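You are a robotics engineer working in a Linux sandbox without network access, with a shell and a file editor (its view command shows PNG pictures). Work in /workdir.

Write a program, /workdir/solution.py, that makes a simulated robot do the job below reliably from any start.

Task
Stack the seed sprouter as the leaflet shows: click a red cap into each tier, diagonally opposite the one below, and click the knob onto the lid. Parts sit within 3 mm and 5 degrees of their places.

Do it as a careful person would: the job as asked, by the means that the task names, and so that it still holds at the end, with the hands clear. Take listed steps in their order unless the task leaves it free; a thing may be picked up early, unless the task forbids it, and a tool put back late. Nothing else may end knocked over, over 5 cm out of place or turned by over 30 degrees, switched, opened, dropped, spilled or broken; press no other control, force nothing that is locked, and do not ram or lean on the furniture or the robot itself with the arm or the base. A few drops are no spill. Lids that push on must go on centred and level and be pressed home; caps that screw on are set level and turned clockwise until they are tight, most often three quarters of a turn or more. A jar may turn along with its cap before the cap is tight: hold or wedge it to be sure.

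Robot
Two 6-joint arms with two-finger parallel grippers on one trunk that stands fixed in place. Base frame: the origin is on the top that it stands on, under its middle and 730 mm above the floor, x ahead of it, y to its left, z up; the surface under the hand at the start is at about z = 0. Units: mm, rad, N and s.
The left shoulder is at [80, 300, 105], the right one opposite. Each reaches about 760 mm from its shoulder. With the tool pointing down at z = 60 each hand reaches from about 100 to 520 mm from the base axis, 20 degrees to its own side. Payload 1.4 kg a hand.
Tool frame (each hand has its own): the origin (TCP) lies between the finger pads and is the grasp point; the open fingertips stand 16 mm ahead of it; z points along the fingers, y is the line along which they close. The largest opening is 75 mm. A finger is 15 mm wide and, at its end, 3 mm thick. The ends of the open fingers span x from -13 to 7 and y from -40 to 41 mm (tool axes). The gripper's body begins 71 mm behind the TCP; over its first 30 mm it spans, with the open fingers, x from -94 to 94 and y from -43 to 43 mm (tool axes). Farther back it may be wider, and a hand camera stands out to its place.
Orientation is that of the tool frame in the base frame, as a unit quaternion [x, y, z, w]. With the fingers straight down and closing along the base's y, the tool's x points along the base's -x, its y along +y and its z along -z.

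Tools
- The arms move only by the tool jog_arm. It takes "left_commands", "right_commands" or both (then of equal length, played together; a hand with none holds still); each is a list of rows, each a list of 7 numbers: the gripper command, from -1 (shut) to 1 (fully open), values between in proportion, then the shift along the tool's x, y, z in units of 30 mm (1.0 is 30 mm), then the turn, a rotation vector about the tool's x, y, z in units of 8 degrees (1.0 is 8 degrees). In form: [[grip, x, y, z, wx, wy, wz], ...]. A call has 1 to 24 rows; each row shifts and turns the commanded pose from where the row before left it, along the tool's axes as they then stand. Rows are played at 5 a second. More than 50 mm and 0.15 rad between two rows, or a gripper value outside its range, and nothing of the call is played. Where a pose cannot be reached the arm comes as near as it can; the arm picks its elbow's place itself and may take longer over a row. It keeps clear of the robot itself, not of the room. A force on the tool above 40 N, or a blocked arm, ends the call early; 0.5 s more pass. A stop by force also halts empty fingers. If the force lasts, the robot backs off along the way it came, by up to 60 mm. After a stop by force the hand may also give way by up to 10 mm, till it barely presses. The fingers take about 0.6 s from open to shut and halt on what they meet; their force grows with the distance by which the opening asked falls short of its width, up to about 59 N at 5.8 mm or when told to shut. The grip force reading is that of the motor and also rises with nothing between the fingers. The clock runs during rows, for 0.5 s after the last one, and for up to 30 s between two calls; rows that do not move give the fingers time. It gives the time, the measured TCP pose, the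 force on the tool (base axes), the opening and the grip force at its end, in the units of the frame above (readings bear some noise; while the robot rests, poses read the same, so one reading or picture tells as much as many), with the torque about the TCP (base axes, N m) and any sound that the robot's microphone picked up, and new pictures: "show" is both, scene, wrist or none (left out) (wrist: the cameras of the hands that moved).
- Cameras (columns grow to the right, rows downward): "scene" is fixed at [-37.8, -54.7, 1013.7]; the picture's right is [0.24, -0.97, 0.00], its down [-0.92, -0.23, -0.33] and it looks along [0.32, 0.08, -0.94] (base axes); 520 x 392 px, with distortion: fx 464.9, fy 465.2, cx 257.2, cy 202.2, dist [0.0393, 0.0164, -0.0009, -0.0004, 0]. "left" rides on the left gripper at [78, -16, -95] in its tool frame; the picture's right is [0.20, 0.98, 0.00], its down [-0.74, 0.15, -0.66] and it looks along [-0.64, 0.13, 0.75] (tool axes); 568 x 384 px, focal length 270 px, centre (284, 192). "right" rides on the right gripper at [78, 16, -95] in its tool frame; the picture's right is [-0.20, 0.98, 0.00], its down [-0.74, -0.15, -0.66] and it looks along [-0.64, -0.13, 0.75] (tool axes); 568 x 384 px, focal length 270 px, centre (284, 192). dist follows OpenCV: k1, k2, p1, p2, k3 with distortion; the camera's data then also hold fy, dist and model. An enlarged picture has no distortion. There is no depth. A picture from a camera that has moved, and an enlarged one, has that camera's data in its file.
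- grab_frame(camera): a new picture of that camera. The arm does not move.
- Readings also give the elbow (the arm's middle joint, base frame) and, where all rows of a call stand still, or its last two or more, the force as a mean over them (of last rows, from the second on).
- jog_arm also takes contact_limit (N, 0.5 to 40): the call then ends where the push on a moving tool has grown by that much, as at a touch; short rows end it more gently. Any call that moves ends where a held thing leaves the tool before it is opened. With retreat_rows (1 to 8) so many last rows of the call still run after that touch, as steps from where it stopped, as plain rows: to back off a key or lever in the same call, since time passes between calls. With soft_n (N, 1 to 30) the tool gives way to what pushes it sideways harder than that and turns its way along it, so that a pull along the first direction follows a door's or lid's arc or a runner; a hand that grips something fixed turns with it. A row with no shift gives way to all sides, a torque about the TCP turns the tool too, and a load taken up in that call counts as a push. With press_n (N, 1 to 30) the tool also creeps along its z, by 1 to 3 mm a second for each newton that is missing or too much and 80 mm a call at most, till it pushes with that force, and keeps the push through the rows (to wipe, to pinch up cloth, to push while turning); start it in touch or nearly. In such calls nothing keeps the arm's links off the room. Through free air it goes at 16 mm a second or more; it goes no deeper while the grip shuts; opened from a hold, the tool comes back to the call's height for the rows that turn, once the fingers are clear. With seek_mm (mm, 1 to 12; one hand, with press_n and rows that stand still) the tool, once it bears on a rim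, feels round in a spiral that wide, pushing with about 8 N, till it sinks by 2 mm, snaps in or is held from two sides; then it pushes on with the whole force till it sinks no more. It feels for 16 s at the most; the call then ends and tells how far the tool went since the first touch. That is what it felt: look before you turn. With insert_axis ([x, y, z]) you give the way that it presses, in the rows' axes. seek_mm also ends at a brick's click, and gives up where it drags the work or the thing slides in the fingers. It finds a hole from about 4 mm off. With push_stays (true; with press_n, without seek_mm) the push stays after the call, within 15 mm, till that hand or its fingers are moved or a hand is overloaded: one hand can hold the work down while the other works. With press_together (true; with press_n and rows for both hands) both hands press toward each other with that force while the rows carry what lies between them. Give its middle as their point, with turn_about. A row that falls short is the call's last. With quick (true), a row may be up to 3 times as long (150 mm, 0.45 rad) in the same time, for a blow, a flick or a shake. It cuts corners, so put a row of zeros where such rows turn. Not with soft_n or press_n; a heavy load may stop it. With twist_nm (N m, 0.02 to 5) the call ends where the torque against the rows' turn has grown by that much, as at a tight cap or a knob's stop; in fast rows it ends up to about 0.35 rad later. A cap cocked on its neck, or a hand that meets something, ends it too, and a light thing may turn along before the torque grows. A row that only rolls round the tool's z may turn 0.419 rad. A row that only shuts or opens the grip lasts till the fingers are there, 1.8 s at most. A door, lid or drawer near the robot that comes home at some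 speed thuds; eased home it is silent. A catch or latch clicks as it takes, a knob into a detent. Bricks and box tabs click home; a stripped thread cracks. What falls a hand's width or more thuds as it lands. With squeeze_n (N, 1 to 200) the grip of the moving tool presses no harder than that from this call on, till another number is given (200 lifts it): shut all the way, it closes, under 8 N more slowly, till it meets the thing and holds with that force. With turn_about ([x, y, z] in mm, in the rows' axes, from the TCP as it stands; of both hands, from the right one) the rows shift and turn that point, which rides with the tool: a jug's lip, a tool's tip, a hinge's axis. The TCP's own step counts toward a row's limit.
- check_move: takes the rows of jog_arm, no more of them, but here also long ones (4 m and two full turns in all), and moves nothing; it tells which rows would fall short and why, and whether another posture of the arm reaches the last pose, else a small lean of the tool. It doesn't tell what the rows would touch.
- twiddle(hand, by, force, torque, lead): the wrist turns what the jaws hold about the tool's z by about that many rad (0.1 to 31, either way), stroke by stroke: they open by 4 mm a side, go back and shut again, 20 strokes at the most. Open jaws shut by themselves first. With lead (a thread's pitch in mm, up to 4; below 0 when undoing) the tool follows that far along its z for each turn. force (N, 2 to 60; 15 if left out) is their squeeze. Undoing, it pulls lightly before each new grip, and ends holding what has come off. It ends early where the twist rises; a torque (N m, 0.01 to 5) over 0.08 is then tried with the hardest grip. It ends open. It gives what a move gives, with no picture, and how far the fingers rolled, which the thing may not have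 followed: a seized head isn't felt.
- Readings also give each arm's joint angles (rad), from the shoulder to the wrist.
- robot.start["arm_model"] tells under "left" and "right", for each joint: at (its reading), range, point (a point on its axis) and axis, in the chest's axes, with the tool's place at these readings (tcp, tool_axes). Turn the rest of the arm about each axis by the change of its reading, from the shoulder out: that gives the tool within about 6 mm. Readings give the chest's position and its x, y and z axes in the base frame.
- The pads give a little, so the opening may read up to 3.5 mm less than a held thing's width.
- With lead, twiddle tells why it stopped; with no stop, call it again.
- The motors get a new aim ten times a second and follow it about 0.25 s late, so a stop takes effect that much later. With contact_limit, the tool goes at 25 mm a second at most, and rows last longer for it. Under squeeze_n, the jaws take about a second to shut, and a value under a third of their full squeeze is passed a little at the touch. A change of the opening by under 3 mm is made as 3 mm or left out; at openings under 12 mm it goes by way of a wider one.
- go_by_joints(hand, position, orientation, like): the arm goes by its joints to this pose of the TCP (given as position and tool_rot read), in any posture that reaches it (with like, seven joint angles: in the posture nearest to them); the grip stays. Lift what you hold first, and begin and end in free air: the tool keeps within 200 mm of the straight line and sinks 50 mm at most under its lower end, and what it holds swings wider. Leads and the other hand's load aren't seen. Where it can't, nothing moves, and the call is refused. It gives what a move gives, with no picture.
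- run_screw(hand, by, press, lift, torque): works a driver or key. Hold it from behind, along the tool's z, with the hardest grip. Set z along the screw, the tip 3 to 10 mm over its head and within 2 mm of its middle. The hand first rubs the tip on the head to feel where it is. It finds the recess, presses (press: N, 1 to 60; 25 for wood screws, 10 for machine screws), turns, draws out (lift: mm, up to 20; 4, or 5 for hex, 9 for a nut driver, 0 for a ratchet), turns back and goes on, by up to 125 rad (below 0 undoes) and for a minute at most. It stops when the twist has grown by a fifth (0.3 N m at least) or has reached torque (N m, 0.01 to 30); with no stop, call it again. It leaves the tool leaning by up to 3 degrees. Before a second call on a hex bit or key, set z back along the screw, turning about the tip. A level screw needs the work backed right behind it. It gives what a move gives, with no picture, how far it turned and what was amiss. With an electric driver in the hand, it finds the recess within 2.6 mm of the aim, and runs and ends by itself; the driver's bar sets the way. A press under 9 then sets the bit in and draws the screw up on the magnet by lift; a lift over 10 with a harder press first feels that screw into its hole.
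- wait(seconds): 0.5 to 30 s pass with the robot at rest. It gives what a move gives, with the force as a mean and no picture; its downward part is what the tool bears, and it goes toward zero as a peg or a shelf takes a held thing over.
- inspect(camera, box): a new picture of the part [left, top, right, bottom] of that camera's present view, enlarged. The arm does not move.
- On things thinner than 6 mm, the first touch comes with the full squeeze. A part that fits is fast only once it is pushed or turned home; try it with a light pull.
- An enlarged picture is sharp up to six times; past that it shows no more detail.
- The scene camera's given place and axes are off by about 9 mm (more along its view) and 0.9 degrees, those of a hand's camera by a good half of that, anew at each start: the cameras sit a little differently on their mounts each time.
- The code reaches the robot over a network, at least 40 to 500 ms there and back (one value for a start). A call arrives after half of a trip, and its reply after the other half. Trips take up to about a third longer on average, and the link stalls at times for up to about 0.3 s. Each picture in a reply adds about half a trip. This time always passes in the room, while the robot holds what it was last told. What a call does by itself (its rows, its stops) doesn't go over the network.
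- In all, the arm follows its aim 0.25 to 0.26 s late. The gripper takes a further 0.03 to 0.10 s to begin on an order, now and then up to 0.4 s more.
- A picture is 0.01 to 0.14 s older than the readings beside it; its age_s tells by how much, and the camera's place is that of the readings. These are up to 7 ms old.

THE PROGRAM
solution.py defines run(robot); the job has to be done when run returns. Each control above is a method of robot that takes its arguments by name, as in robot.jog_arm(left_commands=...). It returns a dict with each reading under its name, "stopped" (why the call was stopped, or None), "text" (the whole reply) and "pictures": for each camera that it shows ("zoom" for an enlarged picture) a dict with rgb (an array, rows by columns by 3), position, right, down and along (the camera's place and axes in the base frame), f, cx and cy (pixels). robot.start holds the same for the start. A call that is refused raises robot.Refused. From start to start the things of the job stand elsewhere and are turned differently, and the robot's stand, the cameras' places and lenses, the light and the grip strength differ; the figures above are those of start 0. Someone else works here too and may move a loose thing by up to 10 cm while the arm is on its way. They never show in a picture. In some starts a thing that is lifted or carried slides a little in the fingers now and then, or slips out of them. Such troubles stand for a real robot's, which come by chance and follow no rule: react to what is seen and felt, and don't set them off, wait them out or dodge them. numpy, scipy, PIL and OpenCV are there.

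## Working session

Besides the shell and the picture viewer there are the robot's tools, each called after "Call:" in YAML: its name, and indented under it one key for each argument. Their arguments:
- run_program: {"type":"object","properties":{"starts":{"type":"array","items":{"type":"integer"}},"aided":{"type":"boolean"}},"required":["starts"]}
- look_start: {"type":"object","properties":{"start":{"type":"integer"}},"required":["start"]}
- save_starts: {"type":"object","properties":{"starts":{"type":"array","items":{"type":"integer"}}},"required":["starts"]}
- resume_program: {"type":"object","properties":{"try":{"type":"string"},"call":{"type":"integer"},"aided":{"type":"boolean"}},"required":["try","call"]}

Start 0 reads:
time: 0.0
left_position: [398.0, 295.2, 106.3]
left_tool_rot: [0.0, 1.0, -0.004, -0.006]
left_ft_force: [-0.1, -0.5, -0.2]
left_moment: [-0.02, 0.0, 0.04]
left_width: 74.9
left_gripper_force: 0.1
left_joint angles: [0.009, 0.442, 0.0, 1.36, 1.353, 1.562, 0.009]
left_elbow: [193.0, 299.0, 343.9]
right_position: [398.4, -295.8, 122.9]
right_tool_rot: [0.002, 1.0, 0.003, -0.006]
right_ft_force: [0.5, -0.1, -0.7]
right_moment: [-0.04, 0.03, -0.01]
right_width: 74.9
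right_gripper_force: 0.0
right_joint angles: [0.009, 0.445, 0.0, 1.288, 1.419, 1.564, 0.012]
right_elbow: [194.1, -298.9, 342.9]
chest position: [-0.0, -0.1, 104.9]
chest axes: [[1.0, 0.0, 0.0], [0.0, 1.0, 0.0], [0.0, 0.0, 1.0]]
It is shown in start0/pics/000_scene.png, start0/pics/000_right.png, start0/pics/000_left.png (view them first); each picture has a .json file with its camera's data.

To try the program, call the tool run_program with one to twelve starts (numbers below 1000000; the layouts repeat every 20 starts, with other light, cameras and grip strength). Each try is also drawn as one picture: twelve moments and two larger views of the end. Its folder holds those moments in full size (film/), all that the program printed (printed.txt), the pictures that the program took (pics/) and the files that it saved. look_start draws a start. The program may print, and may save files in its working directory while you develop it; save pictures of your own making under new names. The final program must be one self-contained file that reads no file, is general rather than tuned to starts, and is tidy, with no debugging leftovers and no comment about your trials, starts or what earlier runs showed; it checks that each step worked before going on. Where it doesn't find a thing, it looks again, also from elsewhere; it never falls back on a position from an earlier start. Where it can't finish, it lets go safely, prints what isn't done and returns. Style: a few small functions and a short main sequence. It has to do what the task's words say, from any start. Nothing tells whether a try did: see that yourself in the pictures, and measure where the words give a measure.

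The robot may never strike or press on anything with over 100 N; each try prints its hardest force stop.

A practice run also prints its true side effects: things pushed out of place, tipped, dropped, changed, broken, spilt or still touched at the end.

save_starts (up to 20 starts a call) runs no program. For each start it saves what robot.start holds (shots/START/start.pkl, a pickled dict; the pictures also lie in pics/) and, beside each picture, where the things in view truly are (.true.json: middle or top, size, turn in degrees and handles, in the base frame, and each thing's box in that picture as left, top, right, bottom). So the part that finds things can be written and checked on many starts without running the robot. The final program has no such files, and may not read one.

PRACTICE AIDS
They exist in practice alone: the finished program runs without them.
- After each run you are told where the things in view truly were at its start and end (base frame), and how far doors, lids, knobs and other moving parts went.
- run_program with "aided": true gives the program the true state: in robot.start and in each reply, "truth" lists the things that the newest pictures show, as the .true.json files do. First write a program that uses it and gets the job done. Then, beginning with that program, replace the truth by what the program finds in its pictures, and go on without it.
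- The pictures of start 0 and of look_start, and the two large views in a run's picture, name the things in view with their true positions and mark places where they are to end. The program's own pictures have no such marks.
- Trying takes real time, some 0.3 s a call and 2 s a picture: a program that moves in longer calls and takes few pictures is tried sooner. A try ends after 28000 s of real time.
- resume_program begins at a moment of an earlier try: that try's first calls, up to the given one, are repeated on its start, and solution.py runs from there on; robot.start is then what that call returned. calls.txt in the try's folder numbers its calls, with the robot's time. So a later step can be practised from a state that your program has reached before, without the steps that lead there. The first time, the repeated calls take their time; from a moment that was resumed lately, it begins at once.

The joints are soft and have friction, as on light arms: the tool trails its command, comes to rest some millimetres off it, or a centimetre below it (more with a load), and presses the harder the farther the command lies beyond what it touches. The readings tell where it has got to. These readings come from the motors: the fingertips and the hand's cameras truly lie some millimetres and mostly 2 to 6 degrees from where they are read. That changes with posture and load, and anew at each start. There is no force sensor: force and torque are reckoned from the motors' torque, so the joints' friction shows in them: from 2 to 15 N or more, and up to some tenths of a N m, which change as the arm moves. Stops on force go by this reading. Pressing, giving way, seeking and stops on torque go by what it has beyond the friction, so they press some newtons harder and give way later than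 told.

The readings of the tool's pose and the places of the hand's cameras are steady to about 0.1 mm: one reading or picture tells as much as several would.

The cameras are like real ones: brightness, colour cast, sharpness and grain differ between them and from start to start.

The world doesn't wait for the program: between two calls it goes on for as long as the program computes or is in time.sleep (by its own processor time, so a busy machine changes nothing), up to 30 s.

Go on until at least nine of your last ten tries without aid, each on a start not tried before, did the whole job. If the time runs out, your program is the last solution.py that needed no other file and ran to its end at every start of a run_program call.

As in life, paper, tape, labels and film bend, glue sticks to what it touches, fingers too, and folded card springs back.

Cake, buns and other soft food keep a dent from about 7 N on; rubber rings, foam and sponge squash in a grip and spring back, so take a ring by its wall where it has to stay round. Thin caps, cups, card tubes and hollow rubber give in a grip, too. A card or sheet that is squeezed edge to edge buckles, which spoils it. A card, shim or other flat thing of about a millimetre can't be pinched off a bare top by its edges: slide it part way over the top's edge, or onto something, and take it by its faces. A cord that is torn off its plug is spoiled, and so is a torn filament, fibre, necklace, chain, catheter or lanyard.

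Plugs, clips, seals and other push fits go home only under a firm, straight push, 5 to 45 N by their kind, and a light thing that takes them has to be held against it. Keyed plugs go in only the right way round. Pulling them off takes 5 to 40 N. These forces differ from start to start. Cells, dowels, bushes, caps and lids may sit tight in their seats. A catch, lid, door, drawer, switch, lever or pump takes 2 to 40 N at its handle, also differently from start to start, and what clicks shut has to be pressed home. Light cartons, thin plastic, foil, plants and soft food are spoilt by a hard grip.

```bash
cd /workdir; ls -laR . | head -50; cat start0/pics/*.json; nproc; free -g; python3 -c "import cv2, scipy, numpy; print(cv2.__version__, scipy.__version__, numpy.__version__)"
```

```text
.:
total 16
drwxr-xr-x  4 agent agent 4096 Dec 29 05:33 .
drwxr-xr-x 22 root  root  4096 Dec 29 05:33 ..
drwxr-xr-x  2 agent agent 4096 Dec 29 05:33 pics
drwxr-xr-x  3 agent agent 4096 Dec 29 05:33 start0

./pics:
total 8
drwxr-xr-x 2 agent agent 4096 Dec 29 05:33 .
drwxr-xr-x 4 agent agent 4096 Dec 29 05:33 ..

./start0:
total 12
drwxr-xr-x 3 agent agent 4096 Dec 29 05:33 .
drwxr-xr-x 4 agent agent 4096 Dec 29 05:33 ..
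drwxr-xr-x 2 agent agent 4096 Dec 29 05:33 pics

./start0/pics:
total 864
drwxr-xr-x 2 agent agent   4096 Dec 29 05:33 .
drwxr-xr-x 3 agent agent   4096 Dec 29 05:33 ..
-rw-r--r-- 1 agent agent    194 Jan  1  1970 000_left.json
-rw-r--r-- 1 agent agent 291287 Jan  1  1970 000_left.png
-rw-r--r-- 1 agent agent    195 Jan  1  1970 000_right.json
-rw-r--r-- 1 agent agent 243037 Jan  1  1970 000_right.png
-rw-r--r-- 1 agent agent    274 Jan  1  1970 000_scene.json
-rw-r--r-- 1 agent agent 321580 Jan  1  1970 000_scene.png
{"position": [321.9, 279.6, 201.9], "right": [-0.2036, 0.979, -0.0065], "down": [0.746, 0.1594, 0.6466], "along": [0.6341, 0.1268, -0.7629], "f": 270.3, "cx": 284.0, "cy": 192.0, "age_s": 0.094}{"position": [322.4, -277.9, 218.6], "right": [0.2073, 0.9782, 0.0042], "down": [0.745, -0.1606, 0.6475], "along": [0.634, -0.1311, -0.7621], "f": 270.3, "cx": 284.0, "cy": 192.0, "age_s": 0.091}{"position": [-37.8, -54.7, 1013.7], "right": [0.2418, -0.9703, 0.0], "down": [-0.9169, -0.2285, -0.3271], "along": [0.3174, 0.0791, -0.945], "f": 464.9, "cx": 257.2, "cy": 202.2, "fy": 465.2, "dist": [0.0393, 0.0164, -0.0009, -0.0004, 0], "model": "radial", "age_s": 0.109}2
               total        used        free      shared  buff/cache   available
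Mem:               3           0           3           0           0           3
Swap:              0           0           0
4.12.0 1.16.1 2.3.5
```

View /workdir/start0/pics/000_scene.png

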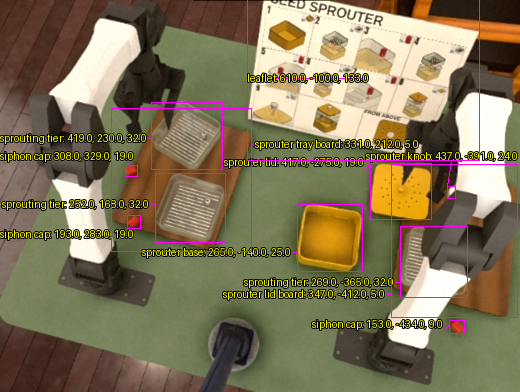

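View /workdir/start0/pics/000_right.png

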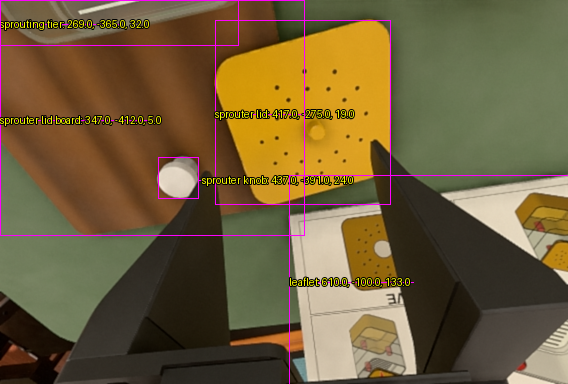

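View /workdir/start0/pics/000_left.png

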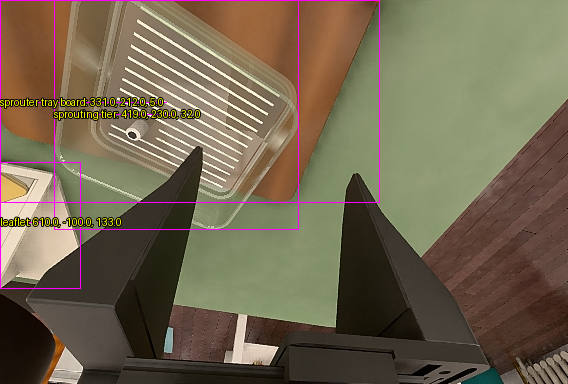

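Call:
save_starts:
  starts: [0,1,2,3,4,5,6,7,8,9,10,11,12,13,14,15,16,17,18,19]

```text
shots/0: start.pkl, pics/000_scene.true.json, pics/000_right.true.json, pics/000_left.true.json
shots/1: start.pkl, pics/000_scene.true.json, pics/000_right.true.json, pics/000_left.true.json
shots/2: start.pkl, pics/000_scene.true.json, pics/000_right.true.json, pics/000_left.true.json
shots/3: start.pkl, pics/000_scene.true.json, pics/000_right.true.json, pics/000_left.true.json
shots/4: start.pkl, pics/000_scene.true.json, pics/000_right.true.json, pics/000_left.true.json
shots/5: start.pkl, pics/000_scene.true.json, pics/000_right.true.json, pics/000_left.true.json
shots/6: start.pkl, pics/000_scene.true.json, pics/000_right.true.json, pics/000_left.true.json
shots/7: start.pkl, pics/000_scene.true.json, pics/000_right.true.json, pics/000_left.true.json
shots/8: start.pkl, pics/000_scene.true.json, pics/000_right.true.json, pics/000_left.true.json
shots/9: start.pkl, pics/000_scene.true.json, pics/000_right.true.json, pics/000_left.true.json
shots/10: start.pkl, pics/000_scene.true.json, pics/000_right.true.json, pics/000_left.true.json
shots/11: start.pkl, pics/000_scene.true.json, pics/000_right.true.json, pics/000_left.true.json
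shots/12: start.pkl, pics/000_scene.true.json, pics/000_right.true.json, pics/000_left.true.json
shots/13: start.pkl, pics/000_scene.true.json, pics/000_right.true.json, pics/000_left.true.json
shots/14: start.pkl, pics/000_scene.true.json, pics/000_right.true.json, pics/000_left.true.json
shots/15: start.pkl, pics/000_scene.true.json, pics/000_right.true.json, pics/000_left.true.json
shots/16: start.pkl, pics/000_scene.true.json, pics/000_right.true.json, pics/000_left.true.json
shots/17: start.pkl, pics/000_scene.true.json, pics/000_right.true.json, pics/000_left.true.json
shots/18: start.pkl, pics/000_scene.true.json, pics/000_right.true.json, pics/000_left.true.json
shots/19: start.pkl, pics/000_scene.true.json, pics/000_right.true.json, pics/000_left.true.json
```

```bash
cd /workdir; ls -R shots | head -30; cat shots/0/pics/*.true.json; python3 -c "
import pickle
d=pickle.load(open('shots/0/start.pkl','rb'))
for k,v in d.items():
    if k=='pictures':
        for c,p in v.items(): print(c,{a:(b if a!='rgb' else b.shape) for a,b in p.items()})
    else: print(k,repr(v))
"
```

```text
shots:
0
1
10
11
12
13
14
15
16
17
18
19
2
3
4
5
6
7
8
9

shots/0:
pics
start.pkl

shots/0/pics:
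000_left.json
000_left.png
000_left.true.json
{"time_s": 0.0, "things": [{"name": "sprouter base", "centre": [265.0, -140.0, 25.0], "size": [124.0, 124.0, 50.0], "yaw": 95.0, "tilt": 0, "foot_top_z": [0.0, 50.0]}, {"name": "sprouting tier", "centre": [252.0, 168.0, 32.0], "size": [124.0, 124.0, 44.0], "yaw": -93.0, "tilt": 0, "foot_top_z": [10.0, 54.0]}, {"name": "sprouting tier", "centre": [419.0, 230.0, 32.0], "size": [124.0, 124.0, 44.0], "yaw": -108.0, "tilt": 0, "foot_top_z": [10.0, 54.0], "box": [54, 0, 298, 229]}, {"name": "sprouting tier", "centre": [269.0, -365.0, 32.0], "size": [124.0, 124.0, 44.0], "yaw": -89.0, "tilt": 0, "foot_top_z": [10.0, 54.0]}, {"name": "sprouter lid", "centre": [417.0, -275.0, 19.0], "size": [124.0, 124.0, 23.0], "yaw": 93.0, "tilt": 8, "foot_top_z": [-1.0, 39.0]}, {"name": "siphon cap", "centre": [193.0, 283.0, 19.0], "size": [18.0, 18.0, 22.0], "yaw": -31.0, "tilt": 90, "foot_top_z": [10.0, 28.0]}, {"name": "siphon cap", "centre": [308.0, 329.0, 19.0], "size": [18.0, 18.0, 22.0], "yaw": 138.0, "tilt": 90, "foot_top_z": [10.0, 28.0]}, {"name": "siphon cap", "centre": [153.0, -434.0, 9.0], "size": [18.0, 18.0, 22.0], "yaw": 52.0, "tilt": 90, "foot_top_z": [0.0, 18.0]}, {"name": "sprouter knob", "centre": [437.0, -391.0, 24.0], "size": [30.0, 30.0, 28.0], "yaw": -68.0, "tilt": 0, "foot_top_z": [10.0, 38.0]}, {"name": "sprouter tray board", "centre": [331.0, 212.0, 5.0], "size": [240.0, 300.0, 10.0], "yaw": -93.0, "tilt": 0, "foot_top_z": [0.0, 10.0], "box": [0, 0, 379, 202]}, {"name": "sprouter lid board", "centre": [347.0, -412.0, 5.0], "size": [240.0, 300.0, 10.0], "yaw": -89.0, "tilt": 0, "foot_top_z": [0.0, 10.0]}, {"name": "leaflet", "centre": [610.0, -100.0, 133.0], "size": [420.0, 193.0, 265.0], "yaw": -90.0, "tilt": 0, "foot_top_z":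 [0.0, 265.0], "box": [0, 162, 80, 288]}]}{"time_s": 0.0, "things": [{"name": "sprouter base", "centre": [265.0, -140.0, 25.0], "size": [124.0, 124.0, 50.0], "yaw": 95.0, "tilt": 0, "foot_top_z": [0.0, 50.0]}, {"name": "sprouting tier", "centre": [252.0, 168.0, 32.0], "size": [124.0, 124.0, 44.0], "yaw": -93.0, "tilt": 0, "foot_top_z": [10.0, 54.0]}, {"name": "sprouting tier", "centre": [419.0, 230.0, 32.0], "size": [124.0, 124.0, 44.0], "yaw": -108.0, "tilt": 0, "foot_top_z": [10.0, 54.0]}, {"name": "sprouting tier", "centre": [269.0, -365.0, 32.0], "size": [124.0, 124.0, 44.0], "yaw": -89.0, "tilt": 0, "foot_top_z": [10.0, 54.0], "box": [0, 0, 238, 45]}, {"name": "sprouter lid", "centre": [417.0, -275.0, 19.0], "size": [124.0, 124.0, 23.0], "yaw": 93.0, "tilt": 8, "foot_top_z": [-1.0, 39.0], "box": [215, 20, 390, 204]}, {"name": "siphon cap", "centre": [193.0, 283.0, 19.0], "size": [18.0, 18.0, 22.0], "yaw": -31.0, "tilt": 90, "foot_top_z": [10.0, 28.0]}, {"name": "siphon cap", "centre": [308.0, 329.0, 19.0], "size": [18.0, 18.0, 22.0], "yaw": 138.0, "tilt": 90, "foot_top_z": [10.0, 28.0]}, {"name": "siphon cap", "centre": [153.0, -434.0, 9.0], "size": [18.0, 18.0, 22.0], "yaw": 52.0, "tilt": 90, "foot_top_z": [0.0, 18.0]}, {"name": "sprouter knob", "centre": [437.0, -391.0, 24.0], "size": [30.0, 30.0, 28.0], "yaw": -68.0, "tilt": 0, "foot_top_z": [10.0, 38.0], "box": [158, 157, 198, 198]}, {"name": "sprouter tray board", "centre": [331.0, 212.0, 5.0], "size": [240.0, 300.0, 10.0], "yaw": -93.0, "tilt": 0, "foot_top_z": [0.0, 10.0]}, {"name": "sprouter lid board", "centre": [347.0, -412.0, 5.0], "size": [240.0, 300.0, 10.0], "yaw": -89.0, "tilt": 0, "foot_top_z": [0.0, 10.0], "box": [0, 0, 304, 235]}, {"name": "leaflet", "centre": [610.0, -100.0, 133.0], "size": [420.0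, 193.0, 265.0], "yaw": -90.0, "tilt": 0, "foot_top_z": [0.0, 265.0], "box": [289, 175, 568, 384]}]}{"time_s": 0.0, "things": [{"name": "sprouter base", "centre": [265.0, -140.0, 25.0], "size": [124.0, 124.0, 50.0], "yaw": 95.0, "tilt": 0, "foot_top_z": [0.0, 50.0], "box": [297, 204, 362, 271]}, {"name": "sprouting tier", "centre": [252.0, 168.0, 32.0], "size": [124.0, 124.0, 44.0], "yaw": -93.0, "tilt": 0, "foot_top_z": [10.0, 54.0], "box": [155, 173, 225, 242]}, {"name": "sprouting tier", "centre": [419.0, 230.0, 32.0], "size": [124.0, 124.0, 44.0], "yaw": -108.0, "tilt": 0, "foot_top_z": [10.0, 54.0], "box": [151, 102, 222, 169]}, {"name": "sprouting tier", "centre": [269.0, -365.0, 32.0], "size": [124.0, 124.0, 44.0], "yaw": -89.0, "tilt": 0, "foot_top_z": [10.0, 54.0], "box": [400, 226, 467, 297]}, {"name": "sprouter lid", "centre": [417.0, -275.0, 19.0], "size": [124.0, 124.0, 23.0], "yaw": 93.0, "tilt": 8, "foot_top_z": [-1.0, 39.0], "box": [370, 163, 431, 219]}, {"name": "siphon cap", "centre": [193.0, 283.0, 19.0], "size": [18.0, 18.0, 22.0], "yaw": -31.0, "tilt": 90, "foot_top_z": [10.0, 28.0], "box": [127, 215, 140, 228]}, {"name": "siphon cap", "centre": [308.0, 329.0, 19.0], "size": [18.0, 18.0, 22.0], "yaw": 138.0, "tilt": 90, "foot_top_z": [10.0, 28.0], "box": [125, 165, 137, 176]}, {"name": "siphon cap", "centre": [153.0, -434.0, 9.0], "size": [18.0, 18.0, 22.0], "yaw": 52.0, "tilt": 90, "foot_top_z": [0.0, 18.0], "box": [449, 320, 464, 333]}, {"name": "sprouter knob", "centre": [437.0, -391.0, 24.0], "size": [30.0, 30.0, 28.0], "yaw": -68.0, "tilt": 0, "foot_top_z": [10.0, 38.0], "box": [447, 186, 455, 198]}, {"name": "sprouter tray board", "centre": [331.0, 212.0, 5.0], "size": [240.0, 300.0, 10.0], "yaw": -93.0, "tilt": 0, "foot_top_z": [0.0, 10.0], "box":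 [111, 108, 251, 251]}, {"name": "sprouter lid board", "centre": [347.0, -412.0, 5.0], "size": [240.0, 300.0, 10.0], "yaw": -89.0, "tilt": 0, "foot_top_z": [0.0, 10.0], "box": [391, 164, 517, 317]}, {"name": "leaflet", "centre": [610.0, -100.0, 133.0], "size": [420.0, 193.0, 265.0], "yaw": -90.0, "tilt": 0, "foot_top_z": [0.0, 265.0], "box": [247, -2, 479, 160]}]}stopped None
text 'time: 0.0\nleft_position: [398.0, 295.2, 106.3]\nleft_tool_rot: [0.0, 1.0, -0.004, -0.006]\nleft_ft_force: [-0.1, -0.5, -0.2]\nleft_moment: [-0.02, 0.0, 0.04]\nleft_width: 74.9\nleft_gripper_force: 0.1\nleft_joint angles: [0.009, 0.442, 0.0, 1.36, 1.353, 1.562, 0.009]\nleft_elbow: [193.0, 299.0, 343.9]\nright_position: [398.4, -295.8, 122.9]\nright_tool_rot: [0.002, 1.0, 0.003, -0.006]\nright_ft_force: [0.5, -0.1, -0.7]\nright_moment: [-0.04, 0.03, -0.01]\nright_width: 74.9\nright_gripper_force: 0.0\nright_joint angles: [0.009, 0.445, 0.0, 1.288, 1.419, 1.564, 0.012]\nright_elbow: [194.1, -298.9, 342.9]\nchest position: [-0.0, -0.1, 104.9]\nchest axes: [[1.0, 0.0, 0.0], [0.0, 1.0, 0.0], [0.0, 0.0, 1.0]]'
time 0.0
left_position [398.0, 295.2, 106.3]
left_tool_rot [0.0, 1.0, -0.004, -0.006]
left_ft_force [-0.1, -0.5, -0.2]
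left_moment [-0.02, 0.0, 0.04]
left_width 74.9
left_gripper_force 0.1
left_joint angles [0.009, 0.442, 0.0, 1.36, 1.353, 1.562, 0.009]
left_elbow [193.0, 299.0, 343.9]
right_position [398.4, -295.8, 122.9]
right_tool_rot [0.002, 1.0, 0.003, -0.006]
right_ft_force [0.5, -0.1, -0.7]
right_moment [-0.04, 0.03, -0.01]
right_width 74.9
right_gripper_force 0.0
right_joint angles [0.009, 0.445, 0.0, 1.288, 1.419, 1.564, 0.012]
right_elbow [194.1, -298.9, 342.9]
chest position [-0.0, -0.1, 104.9]
chest axes [[1.0, 0.0, 0.0], [0.0, 1.0, 0.0], [0.0, 0.0, 1.0]]
scene {'position': array([ -37.8,  -54.7, 1013.7]), 'right': array([ 0.2418, -0.9703,  0.    ]), 'down': array([-0.9169, -0.2285, -0.3271]), 'along': array([ 0.3174,  0.0791, -0.945 ]), 'f': 464.9, 'cx': 257.2, 'cy': 202.2, 'fy': 465.2, 'dist': array([ 0.0393,  0.0164, -0.0009, -0.0004,  0.    ]), 'model': 'radial', 'age_s': 0.109, 'rgb': (392, 520, 3)}
right {'position': array([ 322.4, -277.9,  218.6]), 'right': array([0.2073, 0.9782, 0.0042]), 'down': array([ 0.745 , -0.1606,  0.6475]), 'along': array([ 0.634 , -0.1311, -0.7621]), 'f': 270.3, 'cx': 284.0, 'cy': 192.0, 'age_s': 0.091, 'rgb': (384, 568, 3)}
left {'position': array([321.9, 279.6, 201.9]), 'right': array([-0.2036,  0.979 , -0.0065]), 'down': array([0.746 , 0.1594, 0.6466]), 'along': array([ 0.6341,  0.1268, -0.7629]), 'f': 270.3, 'cx': 284.0, 'cy': 192.0, 'age_s': 0.094, 'rgb': (384, 568, 3)}
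arm_model {'left': {'at': [0.00855, 0.44139, 0.0, 1.35996, 1.3528, 1.56137, 0.00925], 'range': [[-2.58309, 3.01942], [-1.53589, 2.05949], [0.0, 0.0], [0.03491, 3.05433], [-1.53589, 1.53589], [0.03491, 3.10669], [-2.05949, 2.05949]], 'point': [[60.0, 300.0, -40.9], [80.0, 299.8, 0.0], [80.0, 299.8, 0.0], [192.8, 298.8, 238.7], [445.0, 296.7, 241.1], [483.6, 296.4, 166.7], [443.6, 296.4, 131.9]], 'axis': [[0.0, 0.0, -1.0], [0.0085, 1.0, 0.0], [0.0, 0.0, 0.0], [0.0085, 1.0, 0.0], [0.0085, 1.0, 0.0], [0.9999, -0.0085, -0.0125], [0.0126, 0.0094, 0.9999]], 'slides': [False, False, False, False, False, False, False], 'tcp': [398.0, 295.1, 1.4], 'tool_axes': [[-0.9999, -0.0008, 0.0126], [-0.0009, 1.0, -0.0094], [-0.0126, -0.0094, -0.9999]]}, 'right': {'at': [0.00803, 0.44593, 0.0, 1.28788, 1.41965, 1.56434, 0.01257], 'range': [[-2.58309, 3.01942], [-1.53589, 2.05949], [0.0, 0.0], [0.03491, 3.05433], [-1.53589, 1.53589], [0.03491, 3.10669], [-2.05949, 2.05949]], 'point': [[60.0, -300.0, -40.9], [80.0, -299.8, 0.0], [80.0, -299.8, 0.0], [193.9, -298.9, 238.2], [445.3, -296.9, 257.6], [483.9, -296.6, 183.2], [444.0, -296.7, 148.4]], 'axis': [[0.0, 0.0, 1.0], [-0.008, 1.0, 0.0], [0.0, 0.0, 0.0], [-0.008, 1.0, 0.0], [-0.008, 1.0, 0.0], [-0.9999, -0.008, 0.012], [-0.0121, 0.0064, -0.9999]], 'slides': [False, False, False, False, False, False, False], 'tcp': [398.4, -295.7, 17.9], 'tool_axes': [[-0.9999, 0.0046, 0.0121], [0.0047, 1.0, 0.0064], [-0.0121, 0.0064, -0.9999]]}}
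```

```bash
cd /workdir; mkdir -p tmp; cat > tmp/mont.py <<'E'
import pickle, numpy as np, cv2, json
ims=[]
for s in range(20):
    d=pickle.load(open(f'shots/{s}/start.pkl','rb'))
    im=d['pictures']['scene']['rgb'][:,:,::-1].copy()
    cv2.putText(im,str(s),(5,20),0,0.7,(255,255,255),2)
    ims.append(im)
for k in range(0,20,6):
    sub=ims[k:k+6]
    while len(sub)<6: sub.append(np.zeros_like(ims[0]))
    cv2.imwrite(f'tmp/m{k//6}.png',np.vstack([np.hstack(sub[:3]),np.hstack(sub[3:])]))
for s in range(20):
    t=json.load(open(f'shots/{s}/pics/000_scene.true.json'))
    d=pickle.load(open(f'shots/{s}/start.pkl','rb'))
    print('---',s,d['left_position'],d['right_position'],d['pictures']['scene']['position'])
    for o in t['things']:
        print('  ',o['name'][-10:],[int(x) for x in o['centre']],[int(x) for x in o['size']],int(o['yaw']),o['tilt'],end=';')
    print()
E
python3 tmp/mont.py
```

```text
--- 0 [398.0, 295.2, 106.3] [398.4, -295.8, 122.9] [ -37.8  -54.7 1013.7]
   outer base [265, -140, 25] [124, 124, 50] 95 0;   uting tier [252, 168, 32] [124, 124, 44] -93 0;   uting tier [419, 230, 32] [124, 124, 44] -108 0;   uting tier [269, -365, 32] [124, 124, 44] -89 0;   router lid [417, -275, 19] [124, 124, 23] 93 8;   siphon cap [193, 283, 19] [18, 18, 22] -31 90;   siphon cap [308, 329, 19] [18, 18, 22] 138 90;   siphon cap [153, -434, 9] [18, 18, 22] 52 90;   outer knob [437, -391, 24] [30, 30, 28] -68 0;   tray board [331, 212, 5] [240, 300, 10] -93 0;    lid board [347, -412, 5] [240, 300, 10] -89 0;   leaflet [610, -100, 133] [420, 193, 265] -90 0;
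--- 1 [396.3, 295.4, 129.5] [397.0, -295.8, 126.8] [7.000e-01 3.866e+02 9.186e+02]
   outer base [304, -58, 25] [124, 124, 50] 171 0;   uting tier [246, 120, 32] [124, 124, 44] 144 0;   uting tier [493, 212, 32] [124, 124, 44] -57 0;   uting tier [267, -352, 32] [124, 124, 44] -94 0;   router lid [421, -362, 22] [124, 124, 23] -94 0;   siphon cap [218, 313, 19] [18, 18, 22] -12 90;   siphon cap [418, 351, 9] [18, 18, 22] 141 90;   siphon cap [254, -515, 19] [18, 18, 22] 121 90;   outer knob [438, -469, 24] [30, 30, 28] 128 0;   tray board [345, 200, 5] [240, 300, 10] -90 0;    lid board [341, -405, 5] [240, 300, 10] -94 0;   leaflet [610, -100, 133] [420, 193, 265] -90 0;
--- 2 [396.5, 295.7, 112.7] [396.6, -295.7, 119.6] [-211.2  692.3 1108.3]
   outer base [245, -25, 25] [124, 124, 50] 151 0;   uting tier [268, 252, 32] [124, 124, 44] -90 0;   uting tier [422, 252, 32] [124, 124, 44] -90 0;   uting tier [270, -266, 32] [124, 124, 44] -90 0;   router lid [485, -312, 22] [124, 124, 23] -103 0;   siphon cap [172, 329, 9] [18, 18, 22] 55 90;   siphon cap [428, 379, 19] [18, 18, 22] -54 90;   siphon cap [179, -381, 9] [18, 18, 22] 111 90;   outer knob [327, -433, 24] [30, 30, 28] 63 0;   tray board [345, 300, 5] [240, 300, 10] -90 0;    lid board [347, -314, 5] [240, 300, 10] -90 0;   leaflet [610, 0, 133] [420, 193, 265] -90 0;
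--- 3 [396.2, 295.2, 113.4] [189.2, -630.0, 116.5] [  46.5  -69.9 1112.6]
   outer base [324, -239, 25] [124, 124, 50] -55 0;   uting tier [259, 36, 32] [124, 124, 44] -80 0;   uting tier [467, 149, 32] [124, 124, 44] -12 0;   uting tier [256, -460, 32] [124, 124, 44] 74 0;   router lid [442, -550, 22] [124, 124, 23] 19 0;   siphon cap [160, 196, 9] [18, 18, 22] 30 90;   siphon cap [362, -34, 9] [18, 18, 22] 178 90;   siphon cap [178, -562, 9] [18, 18, 22] -32 90;   outer knob [320, -570, 24] [30, 30, 28] -90 0;   tray board [345, 100, 5] [240, 300, 10] -90 0;    lid board [345, -500, 5] [240, 300, 10] -90 0;
--- 4 [397.0, 295.4, 113.5] [398.7, -295.4, 119.4] [-162.4   80.6 1363.7]
   outer base [281, -151, 25] [124, 124, 50] -52 0;   uting tier [215, 96, 32] [124, 124, 44] -90 0;   uting tier [397, 181, 32] [124, 124, 44] -22 0;   uting tier [101, -539, 28] [124, 124, 44] 95 6;   router lid [303, -456, 22] [124, 124, 23] 96 0;   siphon cap [144, 200, 19] [18, 18, 22] -136 90;   siphon cap [281, 184, 19] [18, 18, 22] -70 90;   siphon cap [214, -531, 19] [18, 18, 22] 158 90;   outer knob [258, -570, 14] [30, 30, 28] -167 0;   leaflet [560, -150, 133] [420, 193, 265] -90 0;   tray board [292, 145, 5] [240, 300, 10] -90 0;    lid board [283, -432, 5] [240, 300, 10] -82 0;
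--- 5 [396.9, 295.5, 113.3] [397.0, -295.4, 119.1] [ -54.8 -559.6  879.1]
   outer base [276, -36, 25] [124, 124, 50] 15 0;   uting tier [268, 252, 32] [124, 124, 44] -90 0;   uting tier [446, 291, 32] [124, 124, 44] 176 0;   uting tier [268, -252, 32] [124, 124, 44] -90 0;   router lid [472, -330, 22] [124, 124, 23] 32 0;   siphon cap [162, 389, 9] [18, 18, 22] 72 90;   siphon cap [379, 402, 19] [18, 18, 22] -71 90;   siphon cap [155, -349, 9] [18, 18, 22] 78 90;   outer knob [341, -392, 24] [30, 30, 28] -124 0;   tray board [345, 300, 5] [240, 300, 10] -90 0;    lid board [345, -300, 5] [240, 300, 10] -90 0;   leaflet [612, -14, 133] [420, 193, 265] -90 0;
--- 6 [397.8, 295.7, 113.9] [206.6, -520.7, 118.5] [  78.9  113.  1023. ]
   outer base [346, -162, 25] [124, 124, 50] 108 0;   uting tier [268, 152, 32] [124, 124, 44] -90 0;   uting tier [444, 210, 32] [124, 124, 44] 88 0;   uting tier [261, -402, 32] [124, 124, 44] -93 0;   router lid [407, -325, 22] [124, 124, 23] 94 0;   siphon cap [174, 234, 9] [18, 18, 22] -48 90;   siphon cap [353, 235, 19] [18, 18, 22] -177 90;   siphon cap [280, -514, 19] [18, 18, 22] 161 90;   outer knob [410, -514, 24] [30, 30, 28] 167 0;   tray board [345, 200, 5] [240, 300, 10] -90 0;    lid board [345, -400, 5] [240, 300, 10] -90 0;   leaflet [610, -100, 133] [420, 193, 265] -90 0;
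--- 7 [397.3, 295.1, 112.1] [396.5, -295.5, 118.8] [-50.6 424.6 858. ]
   outer base [249, -162, 25] [124, 124, 50] -25 0;   uting tier [202, 48, 32] [124, 124, 44] -90 0;   uting tier [351, 95, 32] [124, 124, 44] 88 0;   uting tier [94, -583, 29] [124, 124, 44] 10 8;   router lid [410, -510, 22] [124, 124, 23] 173 0;   siphon cap [141, 171, 19] [18, 18, 22] -13 90;   siphon cap [321, -7, 19] [18, 18, 22] 150 90;   leaflet [550, -202, 133] [420, 193, 265] -91 0;    lid board [273, -481, 5] [240, 300, 10] -93 0;   tray board [280, 96, 5] [240, 300, 10] -90 0;
--- 8 [399.0, 294.7, 121.3] [393.6, -294.8, 121.6] [-199.9  632.3 1164.3]
   outer base [301, -32, 25] [124, 124, 50] -40 0;   uting tier [249, 261, 32] [124, 124, 44] -76 0;   uting tier [451, 362, 32] [124, 124, 44] 161 0;   uting tier [268, -252, 32] [124, 124, 44] -90 0;   router lid [428, -268, 22] [124, 124, 23] 83 0;   siphon cap [222, 371, 19] [18, 18, 22] -178 90;   siphon cap [305, 411, 19] [18, 18, 22] 173 90;   siphon cap [179, -376, 9] [18, 18, 22] 150 90;   outer knob [345, -405, 24] [30, 30, 28] 31 0;    lid board [345, -300, 5] [240, 300, 10] -90 0;   tray board [325, 309, 5] [240, 300, 10] -78 0;   leaflet [610, 0, 133] [420, 193, 265] -90 0;
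--- 9 [393.4, 295.6, 122.1] [398.6, -295.3, 126.3] [ -226.2 -1020.3   937.2]
   outer base [288, -172, 25] [124, 124, 50] -9 0;   uting tier [255, 79, 32] [124, 124, 44] 20 0;   uting tier [418, 225, 32] [124, 124, 44] 175 0;   uting tier [276, -459, 32] [124, 124, 44] -81 0;   router lid [422, -402, 22] [124, 124, 23] -90 0;   siphon cap [199, 224, 19] [18, 18, 22] -20 90;   siphon cap [308, 262, 19] [18, 18, 22] 171 90;   siphon cap [174, -501, 9] [18, 18, 22] 12 90;   outer knob [414, -535, 24] [30, 30, 28] -57 0;   tray board [342, 159, 5] [240, 300, 10] -91 0;    lid board [345, -450, 5] [240, 300, 10] -90 0;   leaflet [610, -150, 133] [420, 193, 265] -90 0;
--- 10 [397.1, 295.1, 105.0] [397.0, -295.1, 119.4] [  29.4 -358.1 1062.3]
   outer base [230, -228, 25] [124, 124, 50] 12 0;   uting tier [256, 31, 32] [124, 124, 44] -92 0;   uting tier [410, 26, 32] [124, 124, 44] -92 0;   uting tier [246, -470, 32] [124, 124, 44] -93 0;   router lid [400, -478, 22] [124, 124, 23] -93 0;   siphon cap [204, 161, 19] [18, 18, 22] -19 90;   siphon cap [386, 148, 19] [18, 18, 22] -90 90;   siphon cap [154, -555, 9] [18, 18, 22] -121 90;   outer knob [322, -589, 24] [30, 30, 28] -116 0;   leaflet [610, -200, 133] [420, 193, 265] -90 0;   tray board [334, 76, 5] [240, 300, 10] -92 0;    lid board [321, -522, 5] [240, 300, 10] -93 0;
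--- 11 [396.8, 295.4, 112.6] [396.8, -295.9, 119.2] [-229.1 -410.5 1380.5]
   outer base [270, -176, 25] [124, 124, 50] -41 0;   uting tier [168, 52, 32] [124, 124, 44] -90 0;   uting tier [374, 94, 32] [124, 124, 44] -180 0;   uting tier [168, -452, 32] [124, 124, 44] -90 0;   router lid [336, -505, 22] [124, 124, 23] -85 0;   siphon cap [114, 164, 19] [18, 18, 22] -136 90;   siphon cap [310, 0, 19] [18, 18, 22] 113 90;   siphon cap [133, -601, 19] [18, 18, 22] 139 90;   outer knob [220, -632, 14] [30, 30, 28] 114 0;   leaflet [510, -200, 133] [420, 193, 265] -90 0;   tray board [245, 100, 5] [240, 300, 10] -90 0;    lid board [245, -500, 5] [240, 300, 10] -90 0;
--- 12 [397.5, 295.3, 106.0] [396.8, -295.2, 119.2] [  84.2   73.8 1079.6]
   outer base [245, -27, 25] [124, 124, 50] -36 0;   uting tier [249, 255, 32] [124, 124, 44] 13 0;   uting tier [421, 354, 32] [124, 124, 44] -13 0;   uting tier [256, -363, 32] [124, 124, 44] 2 0;   router lid [418, -227, 22] [124, 124, 23] -2 0;   siphon cap [428, 239, 19] [18, 18, 22] 30 90;   siphon cap [149, -331, 9] [18, 18, 22] -58 90;   outer knob [392, -374, 24] [30, 30, 28] -155 0;   tray board [345, 300, 5] [240, 300, 10] -90 0;    lid board [331, -294, 5] [240, 300, 10] -88 0;   leaflet [610, 0, 133] [420, 193, 265] -90 0;
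--- 13 [396.3, 294.9, 112.9] [396.7, -295.4, 119.1] [  29.9 -248.1 1121.8]
   outer base [286, -90, 25] [124, 124, 50] 130 0;   uting tier [250, 184, 32] [124, 124, 44] -94 0;   uting tier [466, 230, 32] [124, 124, 44] 107 0;   uting tier [266, -393, 32] [124, 124, 44] -93 0;   router lid [487, -462, 22] [124, 124, 23] -145 0;   siphon cap [249, 290, 19] [18, 18, 22] 71 90;   siphon cap [361, 324, 19] [18, 18, 22] 97 90;   siphon cap [214, -516, 19] [18, 18, 22] -80 90;   outer knob [357, -515, 24] [30, 30, 28] 15 0;   tray board [331, 226, 5] [240, 300, 10] -94 0;    lid board [341, -445, 5] [240, 300, 10] -93 0;   leaflet [606, -81, 133] [420, 193, 265] -91 0;
--- 14 [396.3, 295.4, 113.3] [397.0, -295.1, 119.4] [ -38.2 -218.3 1069.6]
   outer base [243, -27, 25] [124, 124, 50] -127 0;   uting tier [259, 226, 32] [124, 124, 44] -117 0;   uting tier [462, 314, 32] [124, 124, 44] 1 0;   uting tier [268, -252, 32] [124, 124, 44] -90 0;   router lid [460, -339, 22] [124, 124, 23] -165 0;   siphon cap [167, 365, 9] [18, 18, 22] 108 90;   siphon cap [359, 403, 19] [18, 18, 22] -120 90;   siphon cap [163, -373, 9] [18, 18, 22] 22 90;   outer knob [448, -127, 14] [30, 30, 28] 141 180;   tray board [345, 300, 5] [240, 300, 10] -90 0;    lid board [345, -300, 5] [240, 300, 10] -90 0;   leaflet [610, 0, 133] [420, 193, 265] -90 0;
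--- 15 [396.9, 295.2, 113.8] [258.4, -480.2, 118.9] [-191.2 -968.6  890.6]
   outer base [341, -43, 25] [124, 124, 50] 134 0;   uting tier [251, 228, 32] [124, 124, 44] 11 0;   uting tier [494, 304, 31] [124, 124, 44] -12 8;   uting tier [272, -257, 32] [124, 124, 44] -90 0;   router lid [519, -305, 19] [124, 124, 23] -13 7;   siphon cap [204, 332, 19] [18, 18, 22] -23 90;   siphon cap [365, 418, 9] [18, 18, 22] -32 90;   siphon cap [160, -411, 9] [18, 18, 22] 92 90;   outer knob [320, -418, 24] [30, 30, 28] -86 0;   tray board [339, 283, 5] [240, 300, 10] -88 0;    lid board [348, -306, 5] [240, 300, 10] -90 0;    pot board [250, -399, -230] [240, 300, 10] -90 0;   leaflet [610, 0, 133] [420, 193, 265] -90 0;
--- 16 [396.9, 295.4, 112.2] [396.6, -295.5, 119.0] [ -425.1 -1111.6   486.7]
   outer base [255, 2, 25] [124, 124, 50] 178 0;   uting tier [238, 311, 32] [124, 124, 44] 79 0;   uting tier [459, 347, 32] [124, 124, 44] 115 0;   uting tier [263, -255, 32] [124, 124, 44] -87 0;   router lid [457, -343, 22] [124, 124, 23] -47 0;   siphon cap [245, 441, 9] [18, 18, 22] 106 90;   siphon cap [351, 433, 9] [18, 18, 22] -2 90;   siphon cap [186, -406, 13] [18, 18, 22] -176 58;   outer knob [282, -516, 14] [30, 30, 28] 166 77;   tray board [339, 301, 5] [240, 300, 10] -89 0;    lid board [342, -299, 5] [240, 300, 10] -87 0;   cloche [345, -454, -187] [65, 65, 76] -90 0;   leaflet [610, 0, 133] [420, 193, 265] -90 0;   cloche [250, -454, -187] [65, 65, 76] -90 0;   sel finial [462, -469, -209] [17, 17, 32] -90 0;    pot board [250, -399, -230] [240, 300, 10] -90 0;
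--- 17 [397.1, 295.4, 112.6] [208.7, -621.4, 116.3] [-88.4 429.5 789.8]
   outer base [304, -180, 25] [124, 124, 50] -67 0;   uting tier [248, 87, 32] [124, 124, 44] -90 0;   uting tier [402, 88, 32] [124, 124, 44] -90 0;   uting tier [254, -407, 32] [124, 124, 44] -88 0;   router lid [457, -461, 22] [124, 124, 23] 22 0;   siphon cap [184, 198, 19] [18, 18, 22] -1 90;   siphon cap [389, 251, 19] [18, 18, 22] 59 90;   siphon cap [249, -504, 19] [18, 18, 22] 90 90;   outer knob [387, -587, 14] [30, 30, 28] -177 77;   tray board [324, 135, 5] [240, 300, 10] -90 0;    lid board [332, -452, 5] [240, 300, 10] -88 0;
--- 18 [397.4, 295.0, 104.0] [397.5, -295.7, 123.4] [-188.7   19.8 1433. ]
   outer base [298, -275, 25] [124, 124, 50] -36 0;   uting tier [208, 81, 32] [124, 124, 44] -94 0;   uting tier [354, 13, 32] [124, 124, 44] 165 0;   uting tier [221, -525, 32] [124, 124, 44] -86 0;   router lid [380, -621, 22] [124, 124, 23] 83 0;   siphon cap [159, 234, 19] [18, 18, 22] 82 90;   siphon cap [410, 112, 19] [18, 18, 22] 99 90;   siphon cap [109, -528, 9] [18, 18, 22] -30 90;   outer knob [354, -508, 24] [30, 30, 28] 6 0;   leaflet [560, -200, 133] [420, 193, 265] -90 0;   tray board [288, 123, 5] [240, 300, 10] -94 0;    lid board [301, -568, 5] [240, 300, 10] -86 0;
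--- 19 [396.6, 295.2, 112.9] [397.0, -295.2, 119.2] [-325.9  643.7 1122.9]
   outer base [236, -147, 25] [124, 124, 50] -113 0;   uting tier [215, 205, 32] [124, 124, 44] -88 0;   uting tier [369, 212, 32] [124, 124, 44] -88 0;   uting tier [238, -350, 32] [124, 124, 44] -90 0;   router lid [392, -351, 22] [124, 124, 23] -90 0;   siphon cap [151, 392, 11] [18, 18, 22] 50 0;   siphon cap [347, 338, 19] [18, 18, 22] -15 90;   outer knob [361, -456, 24] [30, 30, 28] 32 0;   tray board [290, 257, 5] [240, 300, 10] -88 0;    lid board [315, -399, 5] [240, 300, 10] -90 0;   leaflet [560, -50, 133] [420, 193, 265] -90 0;
```

View /workdir/tmp/m0.png

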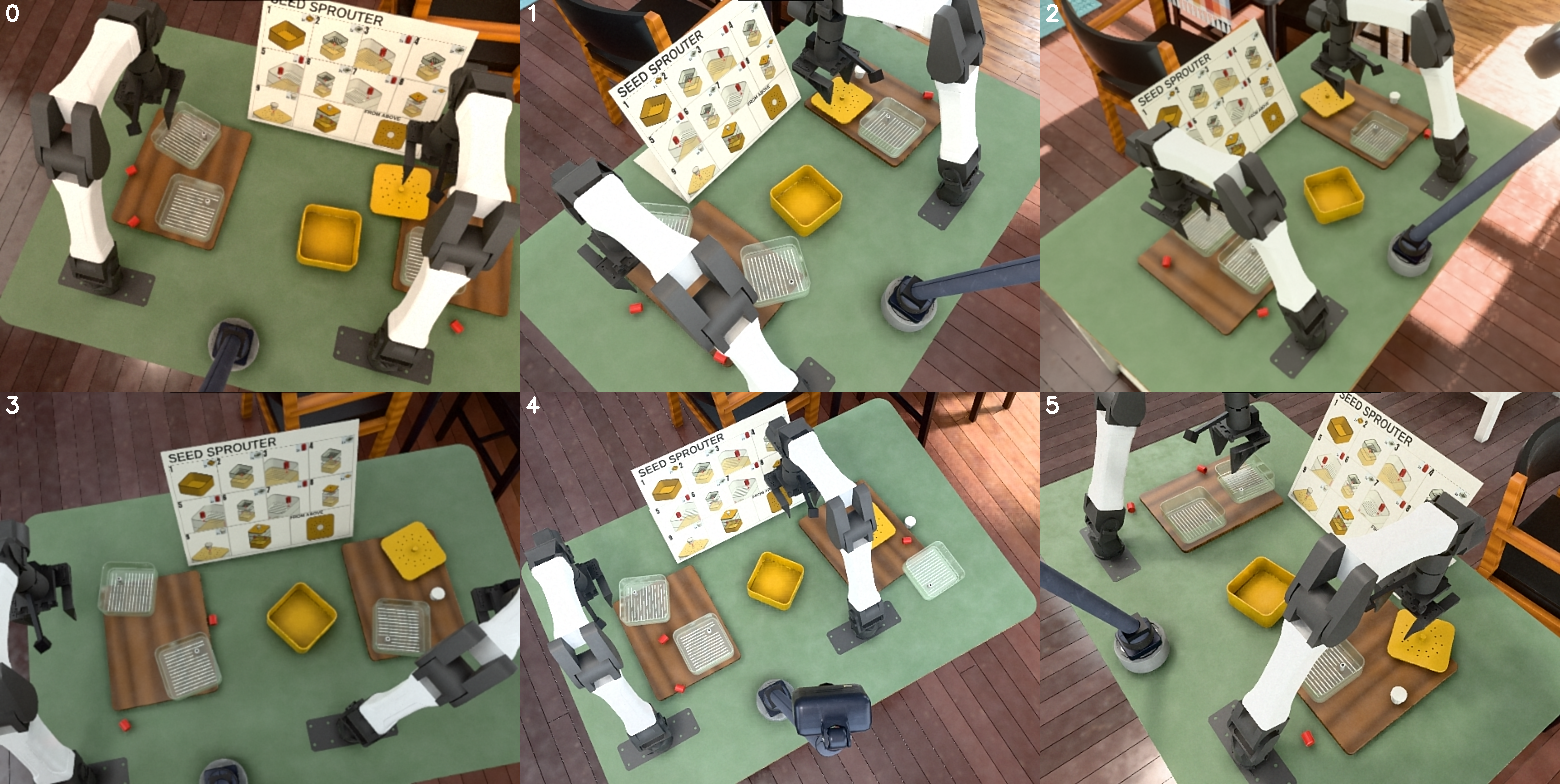

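View /workdir/tmp/m1.png

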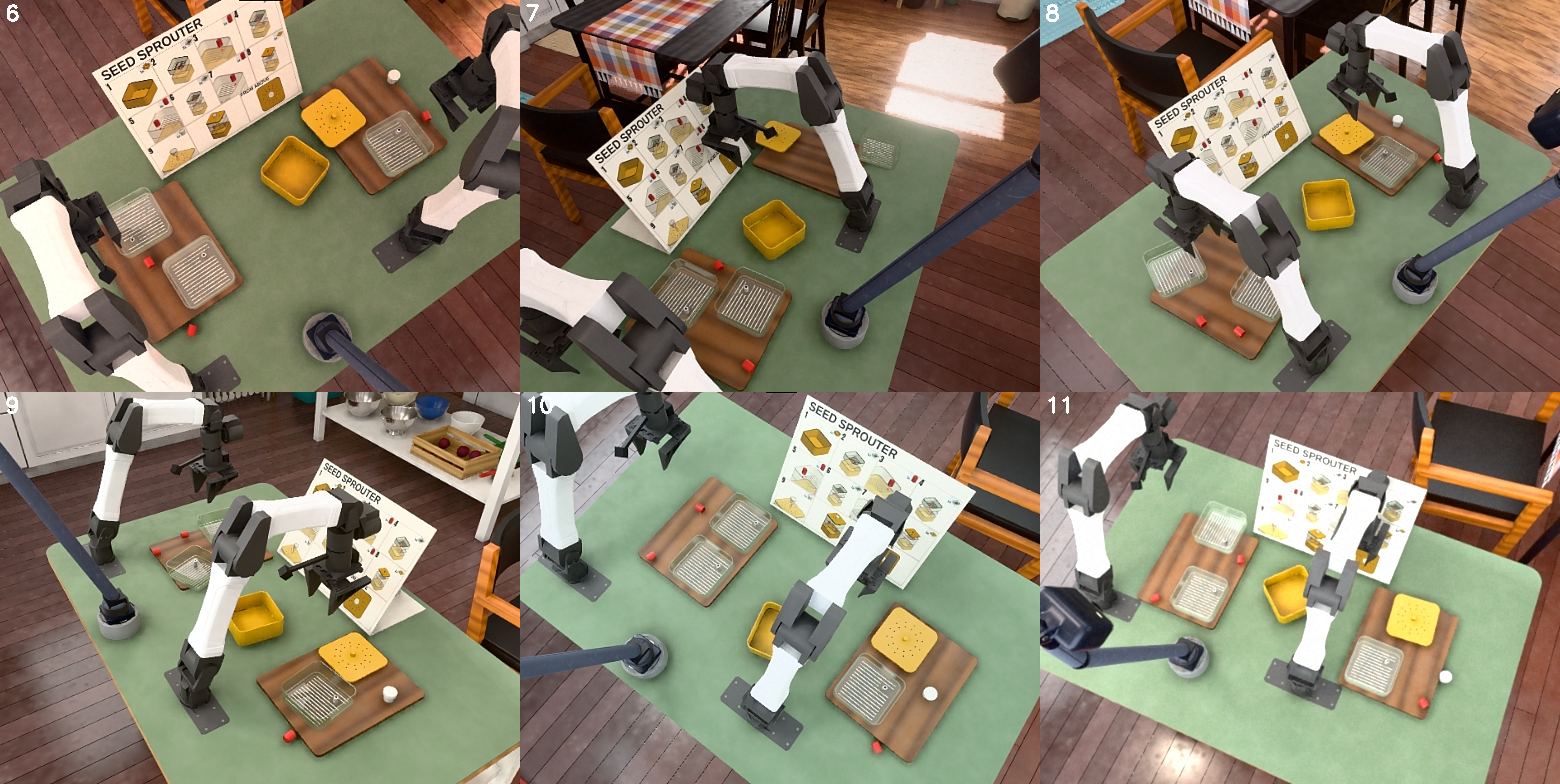

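View /workdir/tmp/m2.png

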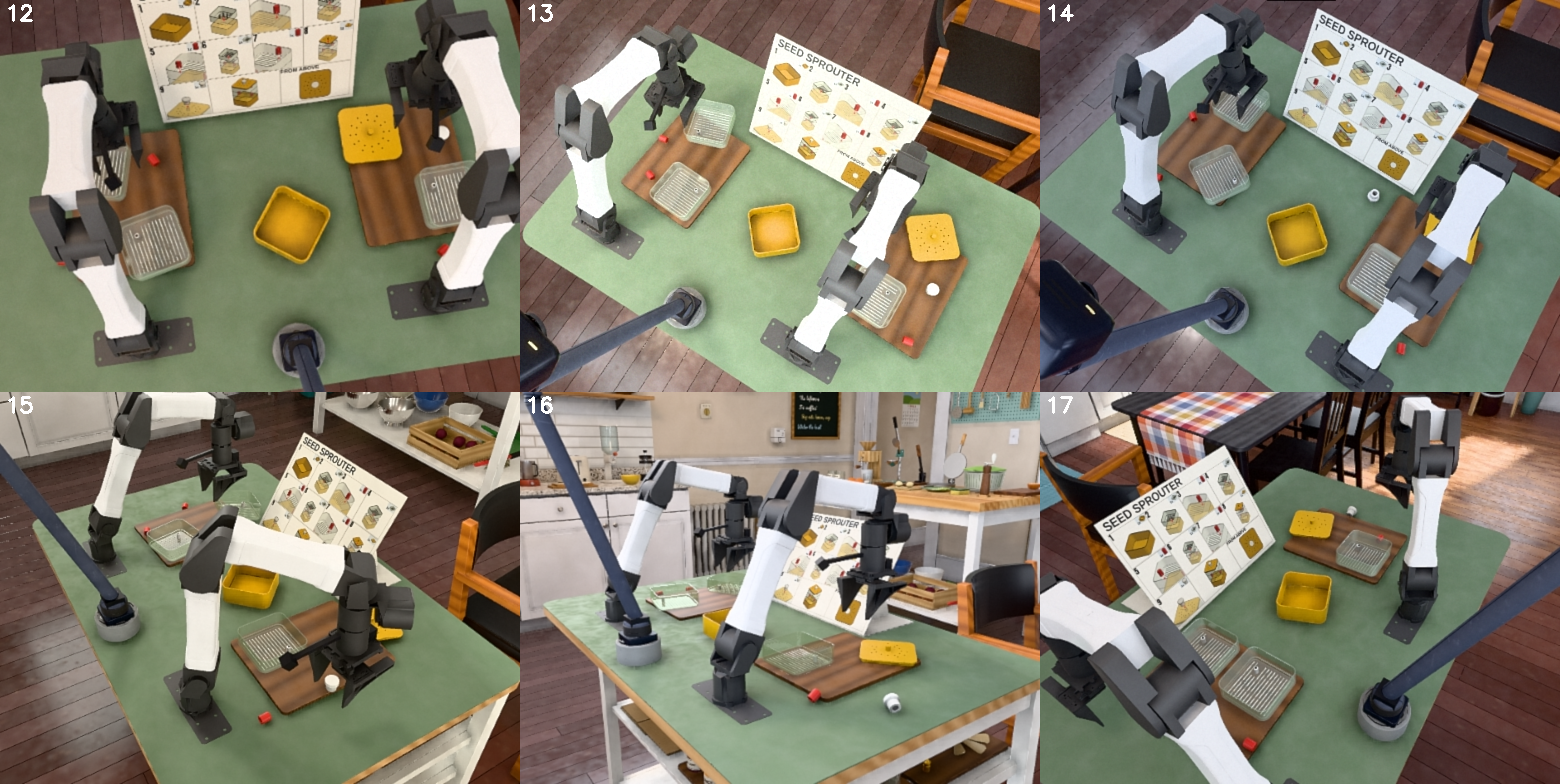

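```bash
cd /workdir; cat > solution.py <<'E'
import numpy as np
from PIL import Image
def run(robot):
    print([m for m in dir(robot) if not m.startswith('_')])
    print(robot.start.keys())
    print(robot.start.get('truth'))
    boxes=[[160,15,370,175],[160,50,265,120],[255,35,360,105],[170,85,275,155],[255,75,360,145],[170,110,275,180],[255,100,360,170]]
    for i,b in enumerate(boxes):
        r=robot.inspect(camera='scene',box=b)
        p=r['pictures']['zoom']
        print(r['text'],{k:(v if k!='rgb' else v.shape) for k,v in p.items()})
        Image.fromarray(p['rgb']).save(f'leaf{i}.png')
E
```

```text
(no output)
```

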